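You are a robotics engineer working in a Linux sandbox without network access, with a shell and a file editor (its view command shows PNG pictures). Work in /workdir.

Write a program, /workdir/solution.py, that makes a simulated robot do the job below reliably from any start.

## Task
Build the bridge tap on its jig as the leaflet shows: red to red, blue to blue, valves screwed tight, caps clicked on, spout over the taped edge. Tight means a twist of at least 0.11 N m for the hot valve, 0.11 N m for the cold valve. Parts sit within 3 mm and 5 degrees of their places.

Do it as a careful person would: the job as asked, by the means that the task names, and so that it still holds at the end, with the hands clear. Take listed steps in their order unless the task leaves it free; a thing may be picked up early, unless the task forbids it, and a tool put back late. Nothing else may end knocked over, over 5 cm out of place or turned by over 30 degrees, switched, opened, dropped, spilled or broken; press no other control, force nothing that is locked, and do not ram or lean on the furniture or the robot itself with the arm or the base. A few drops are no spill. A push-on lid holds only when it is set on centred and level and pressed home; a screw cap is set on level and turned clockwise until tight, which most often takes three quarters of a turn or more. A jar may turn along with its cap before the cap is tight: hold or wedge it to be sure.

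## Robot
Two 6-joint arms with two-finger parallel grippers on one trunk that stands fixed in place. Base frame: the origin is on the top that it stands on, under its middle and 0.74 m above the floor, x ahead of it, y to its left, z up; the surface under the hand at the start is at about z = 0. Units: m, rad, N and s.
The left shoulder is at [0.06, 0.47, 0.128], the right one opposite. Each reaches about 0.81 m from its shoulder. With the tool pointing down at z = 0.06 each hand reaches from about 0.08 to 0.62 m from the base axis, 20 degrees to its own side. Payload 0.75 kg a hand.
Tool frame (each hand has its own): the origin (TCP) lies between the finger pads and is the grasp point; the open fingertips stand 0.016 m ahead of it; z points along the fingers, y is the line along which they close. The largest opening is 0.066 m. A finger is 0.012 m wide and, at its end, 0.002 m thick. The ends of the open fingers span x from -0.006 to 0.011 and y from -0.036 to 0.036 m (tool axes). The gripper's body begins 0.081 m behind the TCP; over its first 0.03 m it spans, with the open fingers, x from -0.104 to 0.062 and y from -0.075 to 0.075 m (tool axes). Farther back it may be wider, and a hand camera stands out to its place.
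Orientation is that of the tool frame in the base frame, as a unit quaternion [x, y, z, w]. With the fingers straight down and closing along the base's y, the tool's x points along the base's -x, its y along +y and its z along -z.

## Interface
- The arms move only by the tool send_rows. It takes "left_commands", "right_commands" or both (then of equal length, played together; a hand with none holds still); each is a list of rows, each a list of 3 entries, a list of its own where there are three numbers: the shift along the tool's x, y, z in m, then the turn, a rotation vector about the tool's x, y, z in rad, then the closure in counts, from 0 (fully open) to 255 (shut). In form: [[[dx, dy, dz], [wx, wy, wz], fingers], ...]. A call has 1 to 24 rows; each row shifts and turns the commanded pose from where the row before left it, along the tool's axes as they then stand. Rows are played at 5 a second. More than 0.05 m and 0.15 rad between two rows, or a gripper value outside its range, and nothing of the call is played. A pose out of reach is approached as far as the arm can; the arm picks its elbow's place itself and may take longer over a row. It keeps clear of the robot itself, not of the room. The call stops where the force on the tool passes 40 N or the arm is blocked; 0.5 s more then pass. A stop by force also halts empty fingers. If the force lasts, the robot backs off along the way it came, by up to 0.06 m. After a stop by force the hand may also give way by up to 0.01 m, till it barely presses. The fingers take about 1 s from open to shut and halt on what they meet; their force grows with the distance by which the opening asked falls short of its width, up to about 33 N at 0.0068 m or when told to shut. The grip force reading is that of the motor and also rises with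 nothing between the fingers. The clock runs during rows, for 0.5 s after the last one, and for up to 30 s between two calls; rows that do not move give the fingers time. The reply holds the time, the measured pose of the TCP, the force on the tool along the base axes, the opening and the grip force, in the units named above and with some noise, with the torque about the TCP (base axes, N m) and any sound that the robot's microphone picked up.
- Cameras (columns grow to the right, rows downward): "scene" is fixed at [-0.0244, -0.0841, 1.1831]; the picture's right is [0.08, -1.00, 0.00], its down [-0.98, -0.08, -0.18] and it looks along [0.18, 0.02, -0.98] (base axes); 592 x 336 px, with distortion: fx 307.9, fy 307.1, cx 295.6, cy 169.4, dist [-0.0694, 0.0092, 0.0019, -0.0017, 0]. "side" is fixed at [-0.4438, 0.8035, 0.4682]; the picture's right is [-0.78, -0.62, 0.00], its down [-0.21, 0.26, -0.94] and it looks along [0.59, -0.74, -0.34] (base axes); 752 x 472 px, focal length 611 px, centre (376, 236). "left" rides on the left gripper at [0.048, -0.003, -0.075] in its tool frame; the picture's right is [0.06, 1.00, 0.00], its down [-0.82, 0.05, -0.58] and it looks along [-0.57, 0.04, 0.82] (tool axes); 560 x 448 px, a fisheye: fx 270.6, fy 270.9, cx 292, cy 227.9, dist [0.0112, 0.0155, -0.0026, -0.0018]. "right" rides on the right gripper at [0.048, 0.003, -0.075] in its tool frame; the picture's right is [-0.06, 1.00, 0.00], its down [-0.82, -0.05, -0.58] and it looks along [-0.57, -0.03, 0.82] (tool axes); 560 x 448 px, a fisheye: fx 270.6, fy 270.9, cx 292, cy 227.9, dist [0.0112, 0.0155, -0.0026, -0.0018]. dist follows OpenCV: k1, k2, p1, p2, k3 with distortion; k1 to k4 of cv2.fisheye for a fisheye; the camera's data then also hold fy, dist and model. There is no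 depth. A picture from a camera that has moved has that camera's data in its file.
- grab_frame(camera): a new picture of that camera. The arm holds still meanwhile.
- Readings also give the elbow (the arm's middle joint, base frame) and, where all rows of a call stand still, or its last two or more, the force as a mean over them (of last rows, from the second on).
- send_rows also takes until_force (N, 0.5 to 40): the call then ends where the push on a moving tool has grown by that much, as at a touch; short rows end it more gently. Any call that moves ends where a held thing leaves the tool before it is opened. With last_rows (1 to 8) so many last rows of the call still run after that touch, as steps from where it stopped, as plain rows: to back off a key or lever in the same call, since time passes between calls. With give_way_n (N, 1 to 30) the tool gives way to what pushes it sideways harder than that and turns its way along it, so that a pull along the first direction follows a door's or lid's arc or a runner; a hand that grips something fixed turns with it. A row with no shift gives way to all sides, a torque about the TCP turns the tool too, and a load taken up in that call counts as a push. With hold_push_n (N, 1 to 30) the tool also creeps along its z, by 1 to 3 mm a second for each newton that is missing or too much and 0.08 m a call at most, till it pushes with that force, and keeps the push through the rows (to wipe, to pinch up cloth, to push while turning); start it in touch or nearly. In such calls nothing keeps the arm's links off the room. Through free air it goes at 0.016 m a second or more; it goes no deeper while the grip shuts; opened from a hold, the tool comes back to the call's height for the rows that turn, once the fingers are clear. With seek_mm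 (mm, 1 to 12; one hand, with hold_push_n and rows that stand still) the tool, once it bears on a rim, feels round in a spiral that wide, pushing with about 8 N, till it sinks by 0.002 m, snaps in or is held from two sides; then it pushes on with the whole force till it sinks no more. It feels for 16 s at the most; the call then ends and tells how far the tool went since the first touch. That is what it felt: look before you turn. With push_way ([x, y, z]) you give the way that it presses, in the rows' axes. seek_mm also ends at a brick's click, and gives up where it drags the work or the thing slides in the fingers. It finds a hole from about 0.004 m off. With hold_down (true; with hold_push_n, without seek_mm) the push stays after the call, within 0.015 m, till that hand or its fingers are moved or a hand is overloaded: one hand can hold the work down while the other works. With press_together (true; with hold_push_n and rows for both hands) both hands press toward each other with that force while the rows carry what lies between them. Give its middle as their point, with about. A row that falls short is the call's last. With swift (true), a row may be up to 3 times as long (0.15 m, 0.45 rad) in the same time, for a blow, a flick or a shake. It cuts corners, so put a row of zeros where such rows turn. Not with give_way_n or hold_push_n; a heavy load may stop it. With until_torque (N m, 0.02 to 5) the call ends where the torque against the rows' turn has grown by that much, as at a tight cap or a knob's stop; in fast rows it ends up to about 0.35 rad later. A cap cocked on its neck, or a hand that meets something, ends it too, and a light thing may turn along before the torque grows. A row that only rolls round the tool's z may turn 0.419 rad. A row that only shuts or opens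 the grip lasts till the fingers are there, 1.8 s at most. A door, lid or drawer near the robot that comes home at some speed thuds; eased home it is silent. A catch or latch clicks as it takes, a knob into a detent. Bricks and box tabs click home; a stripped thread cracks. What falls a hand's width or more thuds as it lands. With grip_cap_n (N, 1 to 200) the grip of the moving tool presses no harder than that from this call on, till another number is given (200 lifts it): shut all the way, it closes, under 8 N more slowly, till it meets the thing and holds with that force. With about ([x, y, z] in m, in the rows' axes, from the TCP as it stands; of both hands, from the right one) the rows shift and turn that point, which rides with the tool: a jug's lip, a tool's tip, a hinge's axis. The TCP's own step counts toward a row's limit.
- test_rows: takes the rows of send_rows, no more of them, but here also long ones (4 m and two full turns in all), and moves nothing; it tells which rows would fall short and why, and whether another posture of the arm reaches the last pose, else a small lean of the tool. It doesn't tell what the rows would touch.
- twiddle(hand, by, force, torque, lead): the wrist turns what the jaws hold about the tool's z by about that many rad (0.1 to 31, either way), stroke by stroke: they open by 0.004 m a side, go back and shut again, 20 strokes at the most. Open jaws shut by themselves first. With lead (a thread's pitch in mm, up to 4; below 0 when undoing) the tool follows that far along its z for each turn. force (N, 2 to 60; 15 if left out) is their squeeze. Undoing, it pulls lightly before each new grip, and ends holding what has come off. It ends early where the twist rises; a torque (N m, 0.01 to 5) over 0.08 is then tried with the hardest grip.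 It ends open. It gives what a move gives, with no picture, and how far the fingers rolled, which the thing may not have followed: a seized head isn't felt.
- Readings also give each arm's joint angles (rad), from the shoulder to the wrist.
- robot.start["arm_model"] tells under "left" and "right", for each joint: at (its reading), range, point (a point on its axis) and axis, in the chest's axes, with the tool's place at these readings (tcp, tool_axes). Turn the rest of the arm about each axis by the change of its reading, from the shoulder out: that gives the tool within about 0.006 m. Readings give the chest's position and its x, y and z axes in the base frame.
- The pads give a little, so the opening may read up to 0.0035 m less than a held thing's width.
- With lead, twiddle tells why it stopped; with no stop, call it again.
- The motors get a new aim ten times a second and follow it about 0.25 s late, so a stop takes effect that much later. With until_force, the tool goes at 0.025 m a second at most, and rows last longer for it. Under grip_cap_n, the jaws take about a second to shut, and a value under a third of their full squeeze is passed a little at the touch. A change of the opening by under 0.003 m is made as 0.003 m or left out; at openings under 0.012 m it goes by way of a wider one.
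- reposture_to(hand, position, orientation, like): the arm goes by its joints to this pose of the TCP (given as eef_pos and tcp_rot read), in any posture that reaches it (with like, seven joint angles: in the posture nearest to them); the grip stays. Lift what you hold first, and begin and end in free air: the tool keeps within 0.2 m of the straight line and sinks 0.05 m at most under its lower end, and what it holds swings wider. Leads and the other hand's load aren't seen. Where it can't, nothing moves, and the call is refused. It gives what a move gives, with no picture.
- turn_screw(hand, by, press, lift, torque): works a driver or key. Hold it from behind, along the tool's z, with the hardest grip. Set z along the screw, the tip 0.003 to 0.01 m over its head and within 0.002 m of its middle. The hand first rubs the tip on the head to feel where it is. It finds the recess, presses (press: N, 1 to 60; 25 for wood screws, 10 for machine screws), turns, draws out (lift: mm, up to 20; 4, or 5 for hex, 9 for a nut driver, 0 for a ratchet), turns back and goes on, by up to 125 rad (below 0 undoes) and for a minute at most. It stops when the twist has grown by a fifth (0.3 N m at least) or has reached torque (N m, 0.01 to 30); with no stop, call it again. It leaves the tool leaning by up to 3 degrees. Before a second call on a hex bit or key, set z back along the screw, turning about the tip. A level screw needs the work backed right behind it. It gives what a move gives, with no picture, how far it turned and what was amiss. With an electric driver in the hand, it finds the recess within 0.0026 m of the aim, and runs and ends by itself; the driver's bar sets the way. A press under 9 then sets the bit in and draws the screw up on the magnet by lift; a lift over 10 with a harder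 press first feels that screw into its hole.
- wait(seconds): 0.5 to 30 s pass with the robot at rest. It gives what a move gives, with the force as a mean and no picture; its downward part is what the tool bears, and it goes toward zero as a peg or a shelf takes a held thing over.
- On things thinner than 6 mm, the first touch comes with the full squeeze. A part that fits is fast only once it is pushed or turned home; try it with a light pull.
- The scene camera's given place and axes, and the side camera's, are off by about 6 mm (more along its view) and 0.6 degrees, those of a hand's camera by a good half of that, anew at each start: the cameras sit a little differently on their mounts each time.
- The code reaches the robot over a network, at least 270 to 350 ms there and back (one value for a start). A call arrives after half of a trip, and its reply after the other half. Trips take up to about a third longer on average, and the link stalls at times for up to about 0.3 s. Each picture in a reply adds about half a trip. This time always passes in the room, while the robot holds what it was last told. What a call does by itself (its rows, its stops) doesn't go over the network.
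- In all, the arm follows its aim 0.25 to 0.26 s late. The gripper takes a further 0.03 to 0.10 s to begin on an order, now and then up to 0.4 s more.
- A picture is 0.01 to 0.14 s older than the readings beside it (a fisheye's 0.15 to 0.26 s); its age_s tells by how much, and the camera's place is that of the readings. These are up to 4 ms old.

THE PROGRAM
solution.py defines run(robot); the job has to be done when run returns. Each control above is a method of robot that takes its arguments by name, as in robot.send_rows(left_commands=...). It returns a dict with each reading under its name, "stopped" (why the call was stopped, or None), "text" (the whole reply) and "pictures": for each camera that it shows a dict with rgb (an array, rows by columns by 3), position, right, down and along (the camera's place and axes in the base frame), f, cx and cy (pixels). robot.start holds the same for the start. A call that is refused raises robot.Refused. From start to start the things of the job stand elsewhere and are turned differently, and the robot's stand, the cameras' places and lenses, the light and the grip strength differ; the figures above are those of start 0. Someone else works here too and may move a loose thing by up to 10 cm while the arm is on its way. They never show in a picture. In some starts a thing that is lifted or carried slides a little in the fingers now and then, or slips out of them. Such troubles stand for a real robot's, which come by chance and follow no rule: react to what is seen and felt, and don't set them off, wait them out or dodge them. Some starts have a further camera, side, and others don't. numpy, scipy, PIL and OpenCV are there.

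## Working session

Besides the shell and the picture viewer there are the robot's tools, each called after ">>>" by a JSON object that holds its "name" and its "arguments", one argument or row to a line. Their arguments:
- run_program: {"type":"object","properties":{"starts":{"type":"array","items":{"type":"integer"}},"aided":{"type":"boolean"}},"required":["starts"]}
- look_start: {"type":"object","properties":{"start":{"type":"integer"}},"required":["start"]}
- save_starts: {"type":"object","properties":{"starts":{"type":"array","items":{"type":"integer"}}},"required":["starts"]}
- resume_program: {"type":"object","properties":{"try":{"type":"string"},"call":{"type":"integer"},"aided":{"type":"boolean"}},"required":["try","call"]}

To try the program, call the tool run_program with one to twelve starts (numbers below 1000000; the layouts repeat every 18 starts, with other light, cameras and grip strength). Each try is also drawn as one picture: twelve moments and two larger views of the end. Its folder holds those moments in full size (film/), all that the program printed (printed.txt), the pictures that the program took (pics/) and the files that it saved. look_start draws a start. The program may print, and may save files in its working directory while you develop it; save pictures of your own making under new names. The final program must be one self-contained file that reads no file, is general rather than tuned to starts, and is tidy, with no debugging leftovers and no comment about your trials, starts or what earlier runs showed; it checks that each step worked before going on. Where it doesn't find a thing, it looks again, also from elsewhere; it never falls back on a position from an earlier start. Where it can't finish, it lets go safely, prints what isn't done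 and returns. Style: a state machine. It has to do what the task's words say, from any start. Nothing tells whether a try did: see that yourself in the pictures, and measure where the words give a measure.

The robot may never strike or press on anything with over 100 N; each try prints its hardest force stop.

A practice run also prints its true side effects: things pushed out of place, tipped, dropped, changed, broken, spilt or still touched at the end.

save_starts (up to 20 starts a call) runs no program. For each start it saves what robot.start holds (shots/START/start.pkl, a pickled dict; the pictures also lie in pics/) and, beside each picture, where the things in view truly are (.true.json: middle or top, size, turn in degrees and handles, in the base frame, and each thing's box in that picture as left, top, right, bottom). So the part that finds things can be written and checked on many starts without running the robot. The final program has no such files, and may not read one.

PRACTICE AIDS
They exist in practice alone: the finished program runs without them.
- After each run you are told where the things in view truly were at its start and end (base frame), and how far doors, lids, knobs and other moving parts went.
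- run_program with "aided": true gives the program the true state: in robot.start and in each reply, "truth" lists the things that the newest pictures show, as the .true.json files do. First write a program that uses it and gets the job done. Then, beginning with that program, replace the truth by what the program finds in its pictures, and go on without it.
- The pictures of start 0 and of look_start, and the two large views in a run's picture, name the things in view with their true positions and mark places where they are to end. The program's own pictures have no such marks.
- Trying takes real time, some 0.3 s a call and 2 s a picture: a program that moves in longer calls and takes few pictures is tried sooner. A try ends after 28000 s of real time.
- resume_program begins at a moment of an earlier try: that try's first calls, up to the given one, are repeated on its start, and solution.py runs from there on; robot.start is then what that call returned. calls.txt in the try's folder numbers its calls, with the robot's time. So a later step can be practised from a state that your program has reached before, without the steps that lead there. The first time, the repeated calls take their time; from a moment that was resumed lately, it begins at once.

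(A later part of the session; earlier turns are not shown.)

View /workdir/my/a.png

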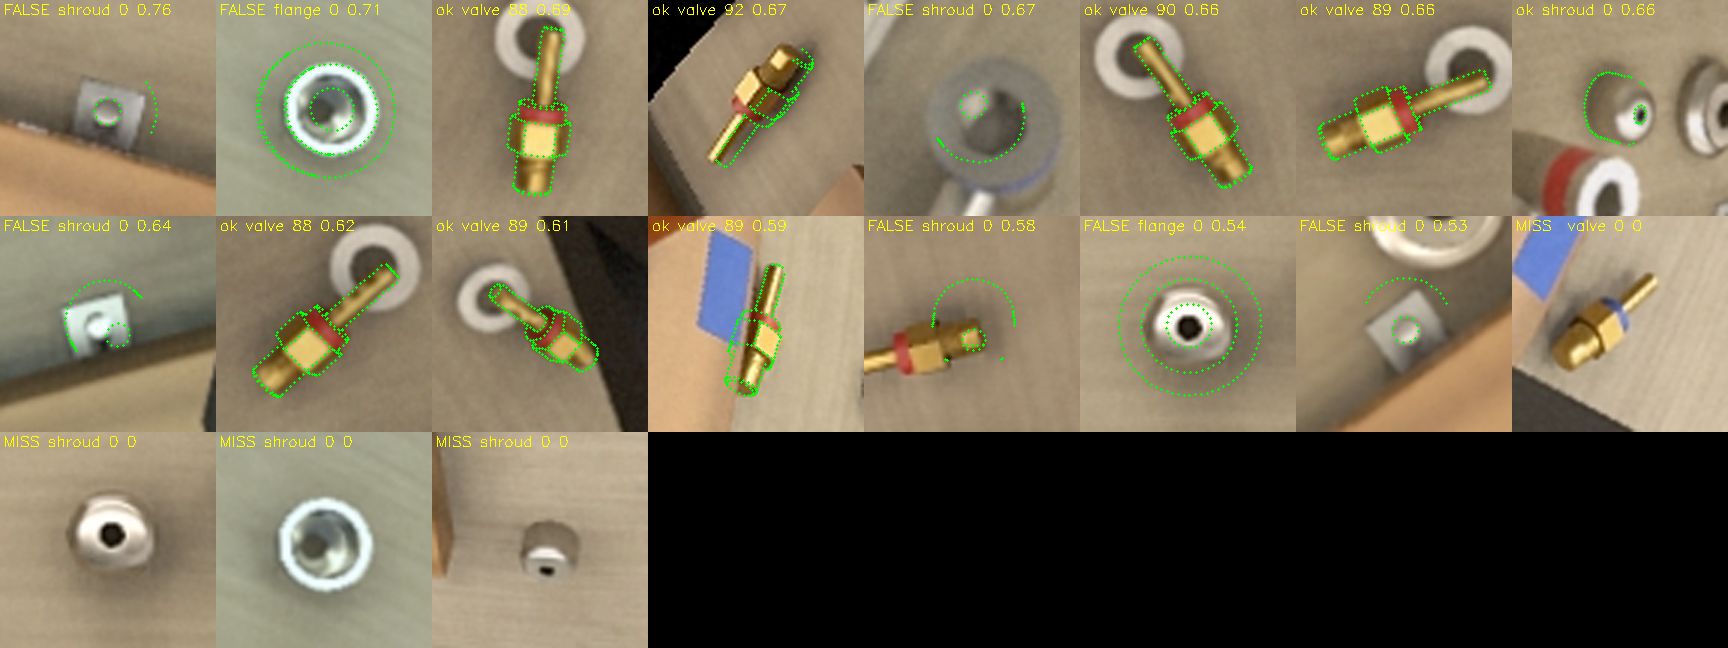

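```bash
cd /workdir; wc -l src/*.py dev/*.py | tail -60; cat src/a_geometry.py src/b_shapes.py src/c_parts.py
```

```text
   144 src/j_find.py
   476 src/k_job.py
    33 dev/aided.py
    60 dev/base0.py
    11 dev/calls.py
    33 dev/d1.py
    29 dev/d2.py
    37 dev/d3.py
    12 dev/d4.py
    32 dev/d5.py
     8 dev/d6.py
    23 dev/d7.py
     5 dev/d8.py
    13 dev/d9.py
    74 dev/devlog.py
    20 dev/exp1.py
    38 dev/exp2.py
     8 dev/exp3.py
    26 dev/exp4.py
    26 dev/exp5.py
    41 dev/exp_common.py
    49 dev/fake.py
    65 dev/lib.py
    27 dev/mkexp.py
    17 dev/show.py
     5 dev/sub.py
     9 dev/surveys.py
    13 dev/t1.py
    10 dev/t10.py
    26 dev/t11.py
    22 dev/t12.py
    10 dev/t13.py
    22 dev/t14.py
     7 dev/t15.py
    24 dev/t16.py
    34 dev/t17.py
    10 dev/t18.py
    15 dev/t19.py
     7 dev/t2.py
    12 dev/t20.py
    14 dev/t21.py
    14 dev/t22.py
    15 dev/t23.py
    11 dev/t3.py
    10 dev/t4.py
    40 dev/t5.py
    11 dev/t6.py
    38 dev/t7.py
    22 dev/t8.py
    23 dev/t9.py
    53 dev/t_cal.py
    18 dev/t_cal2.py
    11 dev/t_cal3.py
    13 dev/t_fing.py
    29 dev/t_fing2.py
    25 dev/t_fric.py
    32 dev/t_jig.py
    17 dev/truthy.py
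    33 dev/util.py
  3237 total
from functools import cached_property

import cv2
import numpy as np
from scipy.spatial import ConvexHull
from scipy.spatial.transform import Rotation

MM = 0.001
DEG = np.pi / 180
UP = np.array([0.0, 0.0, 1.0])


# ---------------------------------------------------------------- rigid motions

def turn(vector):
    return cv2.Rodrigues(np.asarray(vector, float))[0]


def turn_vector(rotation):
    return Rotation.from_matrix(rotation).as_rotvec()


def frame(place=(0, 0, 0), rotation=None):
    pose = np.eye(4)
    pose[:3, 3] = place
    if rotation is not None:
        pose[:3, :3] = rotation
    return pose


def shift(x=0.0, y=0.0, z=0.0):
    return frame((x, y, z))


def about_x(angle):
    return frame(rotation=turn((angle, 0, 0)))


def about_y(angle):
    return frame(rotation=turn((0, angle, 0)))


def about_z(angle):
    return frame(rotation=turn((0, 0, angle)))


def inverse(pose):
    return frame(-pose[:3, :3].T @ pose[:3, 3], pose[:3, :3].T)


def apply(pose, points):
    return np.asarray(points, float) @ pose[:3, :3].T + pose[:3, 3]


def nudge(twist):
    """The pose of a twist: three shifts, then a rotation vector."""
    return frame(twist[:3], turn(twist[3:]))


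def twist_of(pose):
    return np.concatenate([pose[:3, 3], turn_vector(pose[:3, :3])])


def carry(pose):
    """The matrix that rewrites a twist from a pose's own frame into its parent's."""
    rotation = pose[:3, :3]
    matrix = np.zeros((6, 6))
    matrix[:3, :3] = matrix[3:, 3:] = rotation
    matrix[:3, 3:] = np.cross(pose[:3, 3], rotation.T).T
    return matrix


def spread(shifts, turns):
    """A covariance from standard deviations in mm and degrees."""
    return np.diag(np.concatenate([np.ones(3) * shifts * MM, np.ones(3) * turns * DEG]) ** 2)


def unit(vector):
    vector = np.asarray(vector, float)
    return vector / np.maximum(np.linalg.norm(vector, axis=-1, keepdims=True), 1e-12)


def length(vector):
    return float(np.linalg.norm(vector))


def wrap(angle, period=2 * np.pi):
    return (angle + period / 2) % period - period / 2


def angle_between(a, b):
    return float(np.arccos(np.clip(unit(a) @ unit(b), -1, 1)))


def heading(pose):
    return float(np.arctan2(pose[1, 0], pose[0, 0]))


def lean_of(pose):
    return angle_between(pose[:3, 2], UP)


def spin_of(pose):
    """The turn about z of a pose that may lean a little."""
    return float(np.arctan2(pose[1, 0] - pose[0, 1], pose[0, 0] + pose[1, 1]))


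# ---------------------------------------------------------------- solids and their visible edges

GAP = 0.15 * MM


class Lathe:
    """A solid of revolution. Its outline runs from the foot outward and up, as (radius, height, edge weight) in mm."""

    def __init__(self, outline, pose=None, pitch=2.0, side=1.0):
        outline = np.array(outline, float)
        self.pose = np.eye(4) if pose is None else pose
        self.side = side
        radius, height = outline[:, 0] * MM, outline[:, 1] * MM
        self.r, self.z, self.dr, self.dz = radius[:-1], height[:-1], np.diff(radius), np.diff(height)
        self.normal = unit(np.stack([self.dz, -self.dr], 1))
        padded = np.vstack([self.normal[:1], self.normal, self.normal[-1:]])
        corner = unit(padded[:-1] + padded[1:])
        rims = []
        for i in np.nonzero(outline[:, 2])[0]:
            count = max(12, 4 * int(1.5 * outline[i, 0] / pitch + 0.37))
            angle = (np.arange(count) + 0.5) * 2 * np.pi / count
            out = np.stack([np.cos(angle), np.sin(angle), 0 * angle], 1)
            rims.append(np.column_stack([out * radius[i] + UP * height[i], np.cross(UP, out),
                                         out * corner[i, 0] + UP * corner[i, 1], np.full(count, outline[i, 2])]))
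        self.rims = np.vstack(rims) if rims else np.zeros((0, 10))
        counts = (np.hypot(self.dr, self.dz) / (pitch * MM) + 0.37).astype(int) * (self.dz > 1e-9)
        self.band = np.repeat(np.arange(len(counts)), counts)
        self.along = np.concatenate([(np.arange(n) + 0.5) / max(n, 1) for n in counts])

    def edges(self, eye):
        """Rows of point, tangent, outward direction and weight: the rims, and the flanks as seen from the eye."""
        i = self.band
        r, z = self.r[i] + self.along * self.dr[i], self.z[i] + self.along * self.dz[i]
        nr, nz = self.normal[i].T
        cosine = (r - nz / nr * (eye[2] - z)) / max(np.hypot(eye[0], eye[1]), 1e-9)
        rows = [self.rims]
        for sign in (1, -1):
            angle = np.arctan2(eye[1], eye[0]) + sign * np.arccos(np.clip(cosine, -1, 1))
            c, s = np.cos(angle), np.sin(angle)
            rows.append(np.column_stack([r * c, r * s, z, -nz * c, -nz * s, nr, nr * c, nr * s, nz,
                                         self.side * (np.abs(cosine) < 0.95)]))
        return np.vstack(rows)

    def hides(self, points, eye):
        d = eye - points
        flat = np.abs(self.dz) < 1e-9
        dd, pd = (d[:, :2] ** 2).sum(1)[:, None], (points[:, :2] * d[:, :2]).sum(1)[:, None]
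        pp = (points[:, :2] ** 2).sum(1)[:, None]
        pz, dz = points[:, 2:], np.where(np.abs(d[:, 2:]) < 1e-9, 1e-9, d[:, 2:])
        t = (self.z[flat] - pz) / dz
        share = (np.sqrt(np.maximum(pp + 2 * pd * t + dd * t * t, 0)) - self.r[flat]) / self.dr[flat]
        hit = ((t > 0) & (t < 1) & (share >= 0) & (share <= 1)).any(1)
        slope = self.dr[~flat] / self.dz[~flat]
        r0, r1 = self.r[~flat] + slope * (pz - self.z[~flat]), slope * dz
        a, b, c = dd - r1 * r1 + 1e-15, pd - r0 * r1, pp - r0 * r0
        square = b * b - a * c
        for sign in (1, -1):
            t = (-b + sign * np.sqrt(np.maximum(square, 0))) / a
            share = (pz + t * dz - self.z[~flat]) / self.dz[~flat]
            hit |= ((square > 0) & (t > 0) & (t < 1) & (share >= 0) & (share <= 1)).any(1)
        return hit


class Block:
    """The convex hull of some corners (mm), with those of its edges that show, as (corner, corner, weight)."""

    def __init__(self, corners, lines, pose=None, pitch=2.0):
        self.pose = np.eye(4) if pose is None else pose
        self.corners = np.array(corners, float) * MM
        planes = ConvexHull(self.corners).equations
        planes = planes[np.unique(planes.round(6), axis=0, return_index=True)[1]]
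        self.normals, self.limits = planes[:, :3], -planes[:, 3]
        rows = []
        for i, j, weight in lines:
            start, end = self.corners[i], self.corners[j]
            depth = self.limits - self.normals @ (start + end) / 2
            way = unit(self.normals[depth < depth.min() + 1e-5].sum(0))
            count = int(length(end - start) / (pitch * MM) + 0.37) if weight else 0
            rows += [[*(start + (end - start) * (k + 0.5) / count), *unit(end - start), *way, weight] for k in range(count)]
        self.rows = np.array(rows).reshape(-1, 10)

    def edges(self, eye):
        return self.rows.copy()

    def hides(self, points, eye):
        rate = (eye - points) @ self.normals.T + 1e-15
        t = (self.limits - points @ self.normals.T) / rate
        return np.where(rate < 0, t, 0).max(1).clip(0) < np.where(rate > 0, t, 1).min(1).clip(None, 1) - 1e-9


def prism(corners, low, high, pose=None, pitch=2.0, weights=(1, 1, 1), top=None):
    """A polygon drawn from one height to another; the weights are those of its foot, side and top edges."""
    n = len(corners)
    lines = [line for i in range(n) for line in ((i, (i + 1) % n, weights[0]), (i, n + i, weights[1]),
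                                                 (n + i, n + (i + 1) % n, weights[2]))]
    return Block([(*c, low) for c in corners] + [(*c, high) for c in top or corners], lines, pose, pitch)


def rectangle(x, y, wide, deep):
    return [(x - wide / 2, y - deep / 2), (x + wide / 2, y - deep / 2), (x + wide / 2, y + deep / 2),
            (x - wide / 2, y + deep / 2)]


class Shape:
    """Solids that move as one."""

    def __init__(self, solids):
        self.solids = [(solid, solid.pose, inverse(solid.pose)) for solid in solids]

    def joined(self, other, pose):
        both = Shape([])
        both.solids = self.solids + [(solid, pose @ place, back @ inverse(pose)) for solid, place, back in other.solids]
        return both

    def edges(self, eye):
        parts = []
        for solid, place, back in self.solids:
            rows = solid.edges(apply(back, eye))
            rows[:, :9] = (rows[:, :9].reshape(-1, 3) @ place[:3, :3].T).reshape(-1, 9)
            rows[:, :3] += place[:3, 3]
            parts.append(rows)
        return np.vstack(parts)

    def hides(self, points, eye):
        hidden = np.zeros(len(points), bool)
        for solid, _, back in self.solids:
            hidden[~hidden] = solid.hides(apply(back, points[~hidden]), apply(back, eye))
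        return hidden

    def visible_edges(self, eye):
        rows = self.edges(eye)
        rows = rows[rows[:, 9] > 0]
        return rows[~self.hides(rows[:, :3] + GAP * rows[:, 6:9], eye)]


def box(x, y, z, pose=np.eye(4)):
    """An obstacle that spans these ranges (mm) in a frame."""
    low, high = np.array([x, y, z], float).T * MM
    return pose @ frame((low + high) / 2), (high - low) / 2, False


def post(radius, low, high, pose=np.eye(4)):
    """A round obstacle (mm) about a frame's z."""
    return pose @ shift(z=(low + high) / 2 * MM), np.array([radius, radius, (high - low) / 2]) * MM, True


# ---------------------------------------------------------------- the things of the job (mm)

PEG_Y = 0.09
BOARD_TOP = 0.03
PEG_TOP = 0.08


def jig_shape():
    solids = [prism(rectangle(0, 0, 120, 300), 1.7, 30, pitch=6, weights=(0.3, 0.2, 0.5), top=rectangle(-0.4, 0, 119, 298.7))]
    for sign in (1, -1):
        solids.append(prism(rectangle(-45.9, sign * 90, 20, 44.1), 30, 30.1, pitch=3, weights=(0, 0, 1.5)))
        solids.append(Lathe([(7.3, 30, 0), (7.15, 30, 1), (7.15, 77.5, 0.5), (5.25, 80, 0.5), (0, 80, 0)],
                            shift(y=sign * PEG_Y), pitch=3))
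    return Shape(solids)


def finger_shape(opening):
    """Both fingers, in the tool's frame."""
    corners = [(8.15, 0, 16), (-1.8, 0, 15.8), (-22.9, 5.4, -48), (19.5, 4.6, -38.4),
               (8.15, 1.85, 16), (-1.8, 1.85, 15.8), (-22.9, 22, -48), (19.5, 23.6, -38.4)]
    return Shape([Block([(x, sign * (y + opening / MM / 2), z) for x, y, z in corners],
                        [(0, 1, 2), (1, 2, 1), (4, 7, 1), (0, 4, 1)], pitch=1.5) for sign in (1, -1)])


JIG = jig_shape()

JIG_PIECES = [box((-60, 60), (-150, 150), (0, 30)), box((-80, 80), (-10, 10), (0, 7)),
              post(7, 30, 80, shift(y=PEG_Y)), post(7, 30, 80, shift(y=-PEG_Y))]
TABLE_PIECES = [box((-1000, 1000), (-1000, 1000), (-500, 0))]
FIXED_PIECES = [box((735, 900), (-1000, 1000), (0, 1000)),
                post(52, 0, 45), post(30, 0, 110), box((-18, 18), (-18, 18), (0, 700), shift(z=0.08) @ about_y(-0.29))]
FOOT_PIECES = [post(102, -130, -50), box((-60, 60), (-60, 60), (-130, 45)), box((-190, 0), (-105, 105), (-130, -50))]

PARTS_BOARD = Shape([prism(rectangle(0, 0, 190, 140), 1, 22, pitch=6, weights=(0.4, 0.2, 0.6))]
                    + [Lathe([(7.71, 22, 0), (7.7, 22.05, 3), (0, 22.05, 0)], shift(x, -0.01)) for x in (-0.01, -0.065)])
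PARTS_BOARD_PIECES = [box((-95, 95), (-70, 70), (0, 22)), post(7, 0, 50, shift(0.055, 0.04))]
SPOUT_ON_BOARD = shift(0.055, 0.04, 0.0225) @ about_z(-90 * DEG) @ about_y(3 * DEG)
LEAFLET_LEAN = about_y(30 * DEG)
LEAFLET = Shape([prism(rectangle(0.2, 0, 0.4, 424), 0, 302.5, LEAFLET_LEAN, pitch=10)])
LEAFLET_PIECES = [box((-4, 30), (-216, 216), (0, 308), LEAFLET_LEAN), box((110, 195), (-216, 216), (0, 180))]


class Kind:
    """A kind of part. Its frame has its origin under the middle of its foot and z along the way that it goes on.

    Its clarity is the share of its edges that a picture shows as a rule; chrome mirrors what is round it.
    Its symmetry is the least turn about z that leaves it the same, in degrees; 0 for a round part.
    Its stances are the ways in which it can rest on the table, the usual one first.
    Its mark is a ring of points on it that are red or blue."""

    def __init__(self, name, clarity, solids, pieces, stances, symmetry=0, mark=None):
        self.name, self.clarity, self.shape, self.pieces, self.symmetry = name, clarity, Shape(solids), pieces, symmetry * DEG
        self.balls = np.vstack([rim_balls(piece) for piece in pieces])
        self.mark = mark
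        self.height = self.balls[:, 2].max()
        self.middle = UP * self.height / 2
        self.span = np.linalg.norm(self.balls[:, :3] - self.middle, axis=1).max()
        self.stances = [self.resting(stance) for stance in stances]

    def resting(self, attitude):
        """The pose with this attitude that touches the table and has the middle over the origin."""
        return shift(*-apply(attitude, self.middle)[:2], -apply(attitude, self.balls[:, :3])[:, 2].min()) @ attitude

    def headings(self, stance, error):
        """So many turns of a stance about the vertical that one of them is off by no more than the error at the rim."""
        period = min(self.symmetry, np.pi) if abs(stance[2, 2]) > 0.9 else 2 * np.pi
        return np.arange(0, period + 1e-9, 2 * error / self.span)

    def toppled(self, pose):
        return self is not VALVE and lean_of(pose) > 45 * DEG


def rim_balls(piece):
    """Points along the rims of a round obstacle, as balls of no size."""
    pose, (radius, _, half), _ = piece
    angles = np.arange(0, 360, 45 if radius > 0.012 else 90) * DEG
    points = [(radius * np.cos(a), radius * np.sin(a), z) for z in np.linspace(-half, half, 2 + int(half / 0.02)) for a in angles]
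    return np.column_stack([apply(pose, points), np.zeros(len(points))])


def circle(radius, height, pose=np.eye(4)):
    return apply(pose, [(radius * MM * np.cos(a), radius * MM * np.sin(a), height * MM) for a in np.arange(16) * np.pi / 8])


def tube(radius, low, high, pose, **options):
    return Lathe([(0, low, 0), (radius, low, 0), (radius, high, 0), (0, high, 0)], pose, **options)


UPRIGHT, LYING, OVERTURNED = (about_y(angle * DEG) for angle in (0, 90, 180))
ARMS = [shift(z=0.008) @ about_z(k * 90 * DEG) @ about_y(90 * DEG) for k in range(4)]
PILLARS = [shift(y=PEG_Y), shift(y=-PEG_Y)]
BRIDGE = [shift(z=0.06) @ about_x(sign * 90 * DEG) for sign in (1, -1)]
BEND = [shift(0.0555, 0, 0.127) @ about_y((k + 0.5) * 18 * DEG) @ shift(-0.0553) for k in range(10)]
OUTLET = shift(0.111, 0, 0.127)
HEXAGON = [(11 * np.cos(a), 11 * np.sin(a)) for a in (np.arange(6) + 0.5) * 60 * DEG]

FLANGE = Kind("base flange", 0.76, [
    Lathe([(7.7, 0, 0), (25, 0, 0.6), (25, 8.7, 0.3), (23.3, 9.8, 0), (19.3, 11.4, 0), (16.45, 11.5, 0.3), (16.45, 16, 1),
           (7.7, 16, 2), (7.7, 0.01, 0)])],
    [post(25, 0, 10), post(16.5, 10, 16)], [UPRIGHT, OVERTURNED])
BODY = Kind("tap body", 0.7, [
    *[Lathe([(0, 0, 0), (16, 0, 0.6), (16, 4, 0), (14.45, 12, 0), (14.45, 42, 0), (16, 48, 0), (16, 76, 1.5), (16, 88, 1.5),
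             (16, 95, 0.6), (8.65, 95, 1.5), (8.65, 75, 0), (0, 75, 0)], pose, pitch=3, side=0.6) for pose in PILLARS],
    *[tube(9, 12, 76, pose, pitch=4, side=0.6) for pose in BRIDGE],
    Lathe([(0, 48, 0), (15.45, 48, 0.5), (15.45, 85, 0.5), (7.8, 85, 1), (7.8, 103, 1), (7.8, 113, 1), (7.8, 120.5, 0),
           (6.3, 122, 1), (0, 122, 0)])],
    [*[post(16, 0, 95, pose) for pose in PILLARS], post(9, -74, 74, BRIDGE[0]), post(15.5, 48, 85), post(8, 85, 122)],
    [UPRIGHT, LYING], 360, circle(15, 82, PILLARS[0]))
VALVE = Kind("valve", 0.66, [
    Lathe([(0, 0, 0), (6, 0, 0.5), (7, 1.1, 0.3), (7, 16, 0), (0, 16, 0)]), prism(HEXAGON, 16, 28, weights=(1, 0.6, 1)),
    Lathe([(0, 28, 0), (8.6, 28, 1), (8.6, 33.6, 1), (3.9, 33.6, 0.5), (3.9, 61.4, 0), (3.3, 62, 1), (0, 62, 0)])],
    [post(7.5, 0, 16), post(9.5, 16, 34), post(4, 34, 62)], [LYING], mark=circle(8.3, 31))
SHROUD = Kind("valve shroud", 0.72, [
    Lathe([(12.7, 0, 1), (16, 0, 0.8), (16, 15.1, 0), (14.3, 19.8, 0), (10.8, 22.8, 0), (4.35, 23, 3), (4.35, 22.5, 0),
           (12.7, 14, 0), (12.7, 0.01, 0)])],
    [post(16, 0, 23)], [UPRIGHT, OVERTURNED, LYING])
HANDLE = Kind("cross handle", 0.54, [
    Lathe([(4.2, 0, 0), (10.4, 0, 0.5), (10.4, 14.3, 0), (9.45, 16, 1), (4.2, 16, 2.5), (4.2, 0.01, 0)], side=0.5),
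    *[Lathe([(0, 8, 0), (3.45, 8, 0), (3.45, 18.6, 0), (5.5, 22.6, 0), (5.5, 26.1, 0), (2.8, 29, 0.3), (0, 29, 0)], pose, 1.5)
      for pose in ARMS]],
    [post(10.5, 0, 16), *[post(4.5, 16, 29, pose) for pose in ARMS]], [UPRIGHT, OVERTURNED], 90)
CAP = Kind("index cap", 0.8, [Lathe([(0, 0, 0), (9.35, 0, 1), (9.35, 10.4, 0.5), (6.3, 13.2, 0), (0, 14, 0)], pitch=1.5)],
           [post(9.5, 0, 14)], [UPRIGHT, OVERTURNED, LYING], mark=circle(5, 7))
RING = Kind("bearing ring", 0.8, [Lathe([(8.85, 0, 0), (15.55, 0, 0.4), (15.55, 9, 1), (8.85, 9, 1), (8.85, 0.01, 0)], side=0.4)],
            [post(15.5, 0, 9)], [UPRIGHT])
SPOUT = Kind("spout", 0.7, [
    Lathe([(0, 0, 0), (14.55, 0, 0.7), (14.55, 36, 0.4), (10.5, 43.5, 0.3), (10.5, 127, 0), (0, 127, 0)], pitch=3),
    *[tube(10.5, -8.8, 8.8, pose, pitch=4) for pose in BEND],
    Lathe([(0, -28.5, 0), (11.8, -28.5, 0.7), (11.8, -14.6, 0.5), (10.5, -14.6, 0), (10.5, 0, 0), (0, 0, 0)], OUTLET, 3)],
    [post(14.5, 0, 40), post(10.5, 40, 127), *[post(11, -10, 10, pose) for pose in BEND], post(12, -29, 0, OUTLET)],
    [about_x(90 * DEG), about_x(-90 * DEG)], 360)


class Step:
    """One line of the leaflet: a part and its seat in the jig's frame.

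    The part meets what takes it at the entry height above its seat, and slides down to the rest height (mm)."""

    def __init__(self, kind, end, height, entry, rest=0, marked=False, yaw=0):
        self.kind, self.colour = kind, end if marked else None
        self.name = f"{kind.name} ({end})" if end else kind.name
        self.seat = shift(0, {"red": PEG_Y, "blue": -PEG_Y, None: 0}[end], height * MM) @ about_z(yaw * DEG)
        self.entry, self.rest = entry * MM, rest * MM
        self.part, self.fast, self.done, self.troubles = None, False, False, 0


def leaflet_steps():
    ends = ("red", "blue")
    return [*[Step(FLANGE, end, 30, 50) for end in ends], Step(BODY, None, 46, 34),
            *[Step(VALVE, end, 125, 16, 6, marked=True) for end in ends], *[Step(SHROUD, end, 141, 46) for end in ends],
            *[Step(HANDLE, end, 164, 23) for end in ends], *[Step(CAP, end, 180, 7, 2, marked=True) for end in ends],
            Step(RING, None, 131, 37), Step(SPOUT, None, 140, 28, yaw=180)]


class Part:
    """A part that has been seen, and how surely."""

    def __init__(self, kind, pose, colour=None, merit=1.0):
        self.kind, self.pose, self.colour, self.merit = kind, pose, colour, merit

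    @property
    def middle(self):
        return apply(self.pose, self.kind.middle)

    def clashes(self, other):
        """Whether two sightings cannot both be true."""
        small, large = sorted((self, other), key=lambda part: part.kind.span)
        room = Room()
        room.put(large, large.kind.pieces, large.pose)
        return room.gaps(np.append(small.middle, 0)[None, None])[0] < 0.002 or length(self.middle - other.middle) < 0.02
```

```bash
cd /workdir; cat src/d_vision.py
```

```text
# ---------------------------------------------------------------- pictures, and fitting shapes to them

EDGE_FLOOR = 0.014
DIRECTIONS = 8


class View:
    """One picture with its lens."""

    def __init__(self, picture):
        self.rgb = np.ascontiguousarray(picture["rgb"])
        self.height, self.width = self.rgb.shape[:2]
        self.focal = np.array([picture["f"], picture.get("fy", picture["f"])], float)
        self.centre = np.array([picture["cx"], picture["cy"]], float)
        self.fisheye = picture.get("model") == "fisheye"
        self.dist = np.array(picture.get("dist", np.zeros(5)), float)
        axes = np.array([picture["right"], picture["down"], picture["along"]], float).T
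        self.told = frame(picture["position"], Rotation.from_matrix(axes).as_matrix())
        self.pose = self.told
        pixels = self.rgb[::4, ::4].reshape(-1, 3)
        self.ground = np.median(pixels[pixels[:, 1] >= np.percentile(pixels[:, 1], 50)], axis=0).astype(np.float32) + 1
        self.colour = cv2.GaussianBlur(self.rgb.astype(np.float32), (0, 0), 0.7) / self.ground
        red, green, blue = cv2.split(self.colour)
        self.tones = cv2.merge([(red + 2 * green + blue) / 4, 1.2 * (red - green), 0.7 * (green - blue)])
        rows, columns = np.mgrid[:self.height, :self.width]
        self.usable = (np.minimum(rows, self.height - 1 - rows) > 2) & (np.minimum(columns, self.width - 1 - columns) > 2)
        if self.fisheye:
            self.usable &= np.hypot(columns - self.centre[0], rows - self.centre[1]) < 285
        self.screens = []

    def project(self, points):
        """Pixels of points in the camera's frame."""
        k = self.dist
        if self.fisheye:
            r = np.maximum(np.hypot(points[..., 0], points[..., 1]), 1e-12)
            t = np.arctan2(r, points[..., 2])
            tt = t * t
            plane = points[..., :2] * (t * (1 + tt * (k[0] + tt * (k[1] + tt * (k[2] + tt * k[3])))) / r)[..., None]
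        else:
            x, y = np.moveaxis(points[..., :2] / np.maximum(points[..., 2:], 1e-3), -1, 0)
            rr = np.minimum(x * x + y * y, 3)
            gain = 1 + rr * (k[0] + rr * (k[1] + rr * k[4]))
            plane = np.stack([x * gain + 2 * k[2] * x * y + k[3] * (rr + 2 * x * x),
                              y * gain + 2 * k[3] * x * y + k[2] * (rr + 2 * y * y)], -1)
        return plane * self.focal + self.centre

    def ray(self, pixel):
        """The direction of a pixel in the camera's frame."""
        wanted = (np.asarray(pixel, float) - self.centre) / self.focal
        guess = wanted.copy()
        for _ in range(6):
            size = np.maximum(np.linalg.norm(guess, axis=-1, keepdims=True), 1e-9)
            way = np.concatenate([guess, size / np.tan(size) if self.fisheye else np.ones_like(size)], -1)
            guess = guess + wanted - (self.project(way) - self.centre) / self.focal
        return unit(way)

    def sees(self, pixels):
        index = np.rint(pixels).astype(int)
        return self.usable[index[..., 1].clip(0, self.height - 1), index[..., 0].clip(0, self.width - 1)]

    def sample(self, image, pixels):
        pixels = pixels.astype(np.float32)
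        return cv2.remap(image, pixels[..., 0], pixels[..., 1], cv2.INTER_LINEAR, borderMode=cv2.BORDER_REPLICATE)

    def pixels_of(self, points):
        """Pixels of points in the base frame."""
        return self.project(apply(inverse(self.pose), points))

    def shows(self, points):
        """Which points in the base frame are in the picture and not behind the fingers."""
        shown = self.sees(self.pixels_of(points))
        for screen, place in self.screens:
            back = inverse(self.pose @ place)
            shown &= ~screen.hides(apply(back, points), apply(back, self.pose[:3, 3]))
        return shown

    def pixel_size(self, point):
        return length(point - self.pose[:3, 3]) / self.focal[0]

    @cached_property
    def responses(self):
        """How much each pixel looks like an edge, for each of a few directions."""
        gx, gy = (cv2.Scharr(self.tones, -1, *order, scale=1 / 32) for order in ((1, 0), (0, 1)))
        xx, xy, yy = (gx * gx).sum(2), (gx * gy).sum(2), (gy * gy).sum(2)
        angles = np.arange(DIRECTIONS) * np.pi / DIRECTIONS
        across = [np.sqrt(np.maximum(c * c * xx + 2 * c * s * xy + s * s * yy, 0))
                  for c, s in zip(np.cos(angles).tolist(), np.sin(angles).tolist())]
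        clear = [np.maximum(across[i] - across[(i + DIRECTIONS // 2) % DIRECTIONS], 0) ** 2 for i in range(DIRECTIONS)]
        return [np.where(self.usable, level / (level + (1.5 * EDGE_FLOOR) ** 2), np.float32(0.2)) for level in clear]

    @cached_property
    def sharp(self):
        """The pixels that lie on clear edges."""
        return (np.max(self.responses, axis=0) > 0.7).astype(np.float32)

    def tint(self, points):
        """How red (above 0) or blue (below 0) the most coloured of some points in the base frame are."""
        red, green, blue = self.sample(self.colour, self.pixels_of(points)[None])[0].T
        weight = self.shows(points) / (red + green + blue + 1e-3)
        return float(np.sort((red - green) * weight)[-3].clip(0) - np.sort((blue - green) * weight)[-3].clip(0))


class Contour:
    """The edge points of a shape that a view should show, with the shape at a pose in the camera's frame."""

    def __init__(self, view, shape, pose, screens=()):
        rows = shape.visible_edges(inverse(pose)[:3, 3])
        seen = apply(pose, rows[:, :3])
        pixels = view.project(seen)
        tangent = view.project(seen + 1e-4 * rows[:, 3:6] @ pose[:3, :3].T) - pixels
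        scale = 1e-4 * view.focal[0] / np.linalg.norm(seen, axis=1)
        keep = view.sees(pixels) & (np.linalg.norm(tangent, axis=1) > 0.15 * scale)
        self.share = keep.sum() / max(len(keep), 1)
        for screen, place in screens:
            back = inverse(place)
            lifted = apply(back @ pose, rows[:, :3] + GAP * rows[:, 6:9])
            keep[keep] = ~screen.hides(lifted[keep], back[:3, 3])
        self.points, self.pixels, self.weights = rows[keep, :3], pixels[keep], rows[keep, 9]
        self.tangents = unit(tangent[keep])
        self.normals = self.tangents[:, ::-1] * [1, -1]

    def nearest_edges(self, view, reach):
        """For each point, the offset of the likeliest edge across it and how clear that edge is (0 to 1)."""
        steps = np.arange(-np.ceil(reach) - 1.5, np.ceil(reach) + 1.75, 0.5)
        line = self.pixels[:, None] + steps[:, None] * self.normals[:, None]
        left, middle, right = (view.sample(view.tones, line + k * self.tangents[:, None]) for k in (-1, 0, 1))
        tones = (left + middle + right) / 3
        across = np.linalg.norm(tones[:, 2:] - tones[:, :-2], axis=2)
        along = np.linalg.norm(right - left, axis=2)[:, 1:-1] / 2
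        before, here, after = across[:, :-2], across[:, 1:-1], across[:, 2:]
        offsets = steps[2:-2] + 0.25 * (before - after) / np.minimum(before - 2 * here + after, -1e-9)
        clear = np.maximum(here - along[:, 1:-1], 0)
        level = clear ** 2 / (clear ** 2 + EDGE_FLOOR ** 2) * (here >= before) * (here > after) * view.sees(line[:, 2:-2])
        offsets = np.where(level > 0, offsets, reach)
        best = (level * (clear + 1e-9) ** 0.25 * np.exp(-np.square(offsets / reach))).argmax(1)
        index = np.arange(len(best))
        return offsets[index, best], level[index, best]


class Fit:
    """A shape's pose in the camera's frame, how well the edges agree (0 to 1), and what the picture alone fixes."""

    def __init__(self, pose, score=0.0, count=0, information=None, surprise=0.0):
        self.pose, self.score, self.count, self.surprise = pose, score, count, surprise
        self.information = np.zeros((6, 6)) if information is None else information


def fit_shape(view, shape, guess, doubt, start=None, reaches=(4, 2.5, 1.5, 1.2), screens=()):
    """Moves a shape onto the picture's edges; doubt is the covariance of the guess, in the shape's own frame."""
    pose = guess if start is None else start
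    prior = np.linalg.inv(doubt)
    for reach in reaches:
        contour = Contour(view, shape, pose, screens)
        if len(contour.points) < 12:
            return Fit(pose)
        offsets, level = contour.nearest_edges(view, reach)
        seen = apply(pose, contour.points)
        slope = np.stack([((view.project(seen + 1e-5 * axis) - contour.pixels) * contour.normals).sum(1) / 1e-5
                          for axis in pose[:3, :3].T], 1)
        jacobian = np.hstack([slope, np.cross(contour.points, slope)])
        strayed = twist_of(inverse(guess) @ pose)
        step = np.zeros(6)
        for width in (1.0, 0.6, 0.4, 0.4):
            error = offsets - jacobian @ step
            weights = contour.weights * level / (1 + np.square(error / (width * reach))) ** 2
            information = (jacobian.T * weights) @ jacobian
            step = np.linalg.solve(information + prior, (jacobian.T * weights) @ offsets - prior @ strayed)
        pose = pose @ nudge(step)
    agree = level * np.exp(-0.5 * np.square((offsets - jacobian @ step) / 0.7))
    strayed = twist_of(inverse(guess) @ pose)
    return Fit(pose, float(agree @ contour.weights / contour.weights.sum()), len(agree), information,
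               float(np.sqrt(strayed @ prior @ strayed)))


def slide_shape(view, shape, pose, radius, peaks=1, screens=()):
    """Slides a shape's outline over the picture; gives the best scores, each with the pose swung to that place."""
    contour = Contour(view, shape, pose, screens)
    if len(contour.points) < 12:
        return []
    radius = int(radius)
    total = np.zeros((2 * radius + 1, 2 * radius + 1), np.float32)
    bins = np.rint(np.arctan2(contour.normals[:, 1], contour.normals[:, 0]) / np.pi * DIRECTIONS).astype(int) % DIRECTIONS
    chosen = np.unique(np.linspace(0, len(bins) - 1, 160).astype(int))
    for i in chosen:
        x, y = np.rint(contour.pixels[i]).tolist()
        total += float(contour.weights[i]) * cv2.getRectSubPix(view.responses[bins[i]], total.shape, (x, y))
    total /= contour.weights[chosen].sum()
    middle = contour.pixels.mean(0)
    found = []
    for _ in range(peaks):
        y, x = np.unravel_index(total.argmax(), total.shape)
        old, new = view.ray(np.array([middle, middle + [x - radius, y - radius]]))
        found.append((float(total[y, x]), frame(rotation=turn(np.cross(old, new))) @ pose))
        total[max(y - 3, 0):y + 4, max(x - 3, 0):x + 4] = 0
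    return found
```

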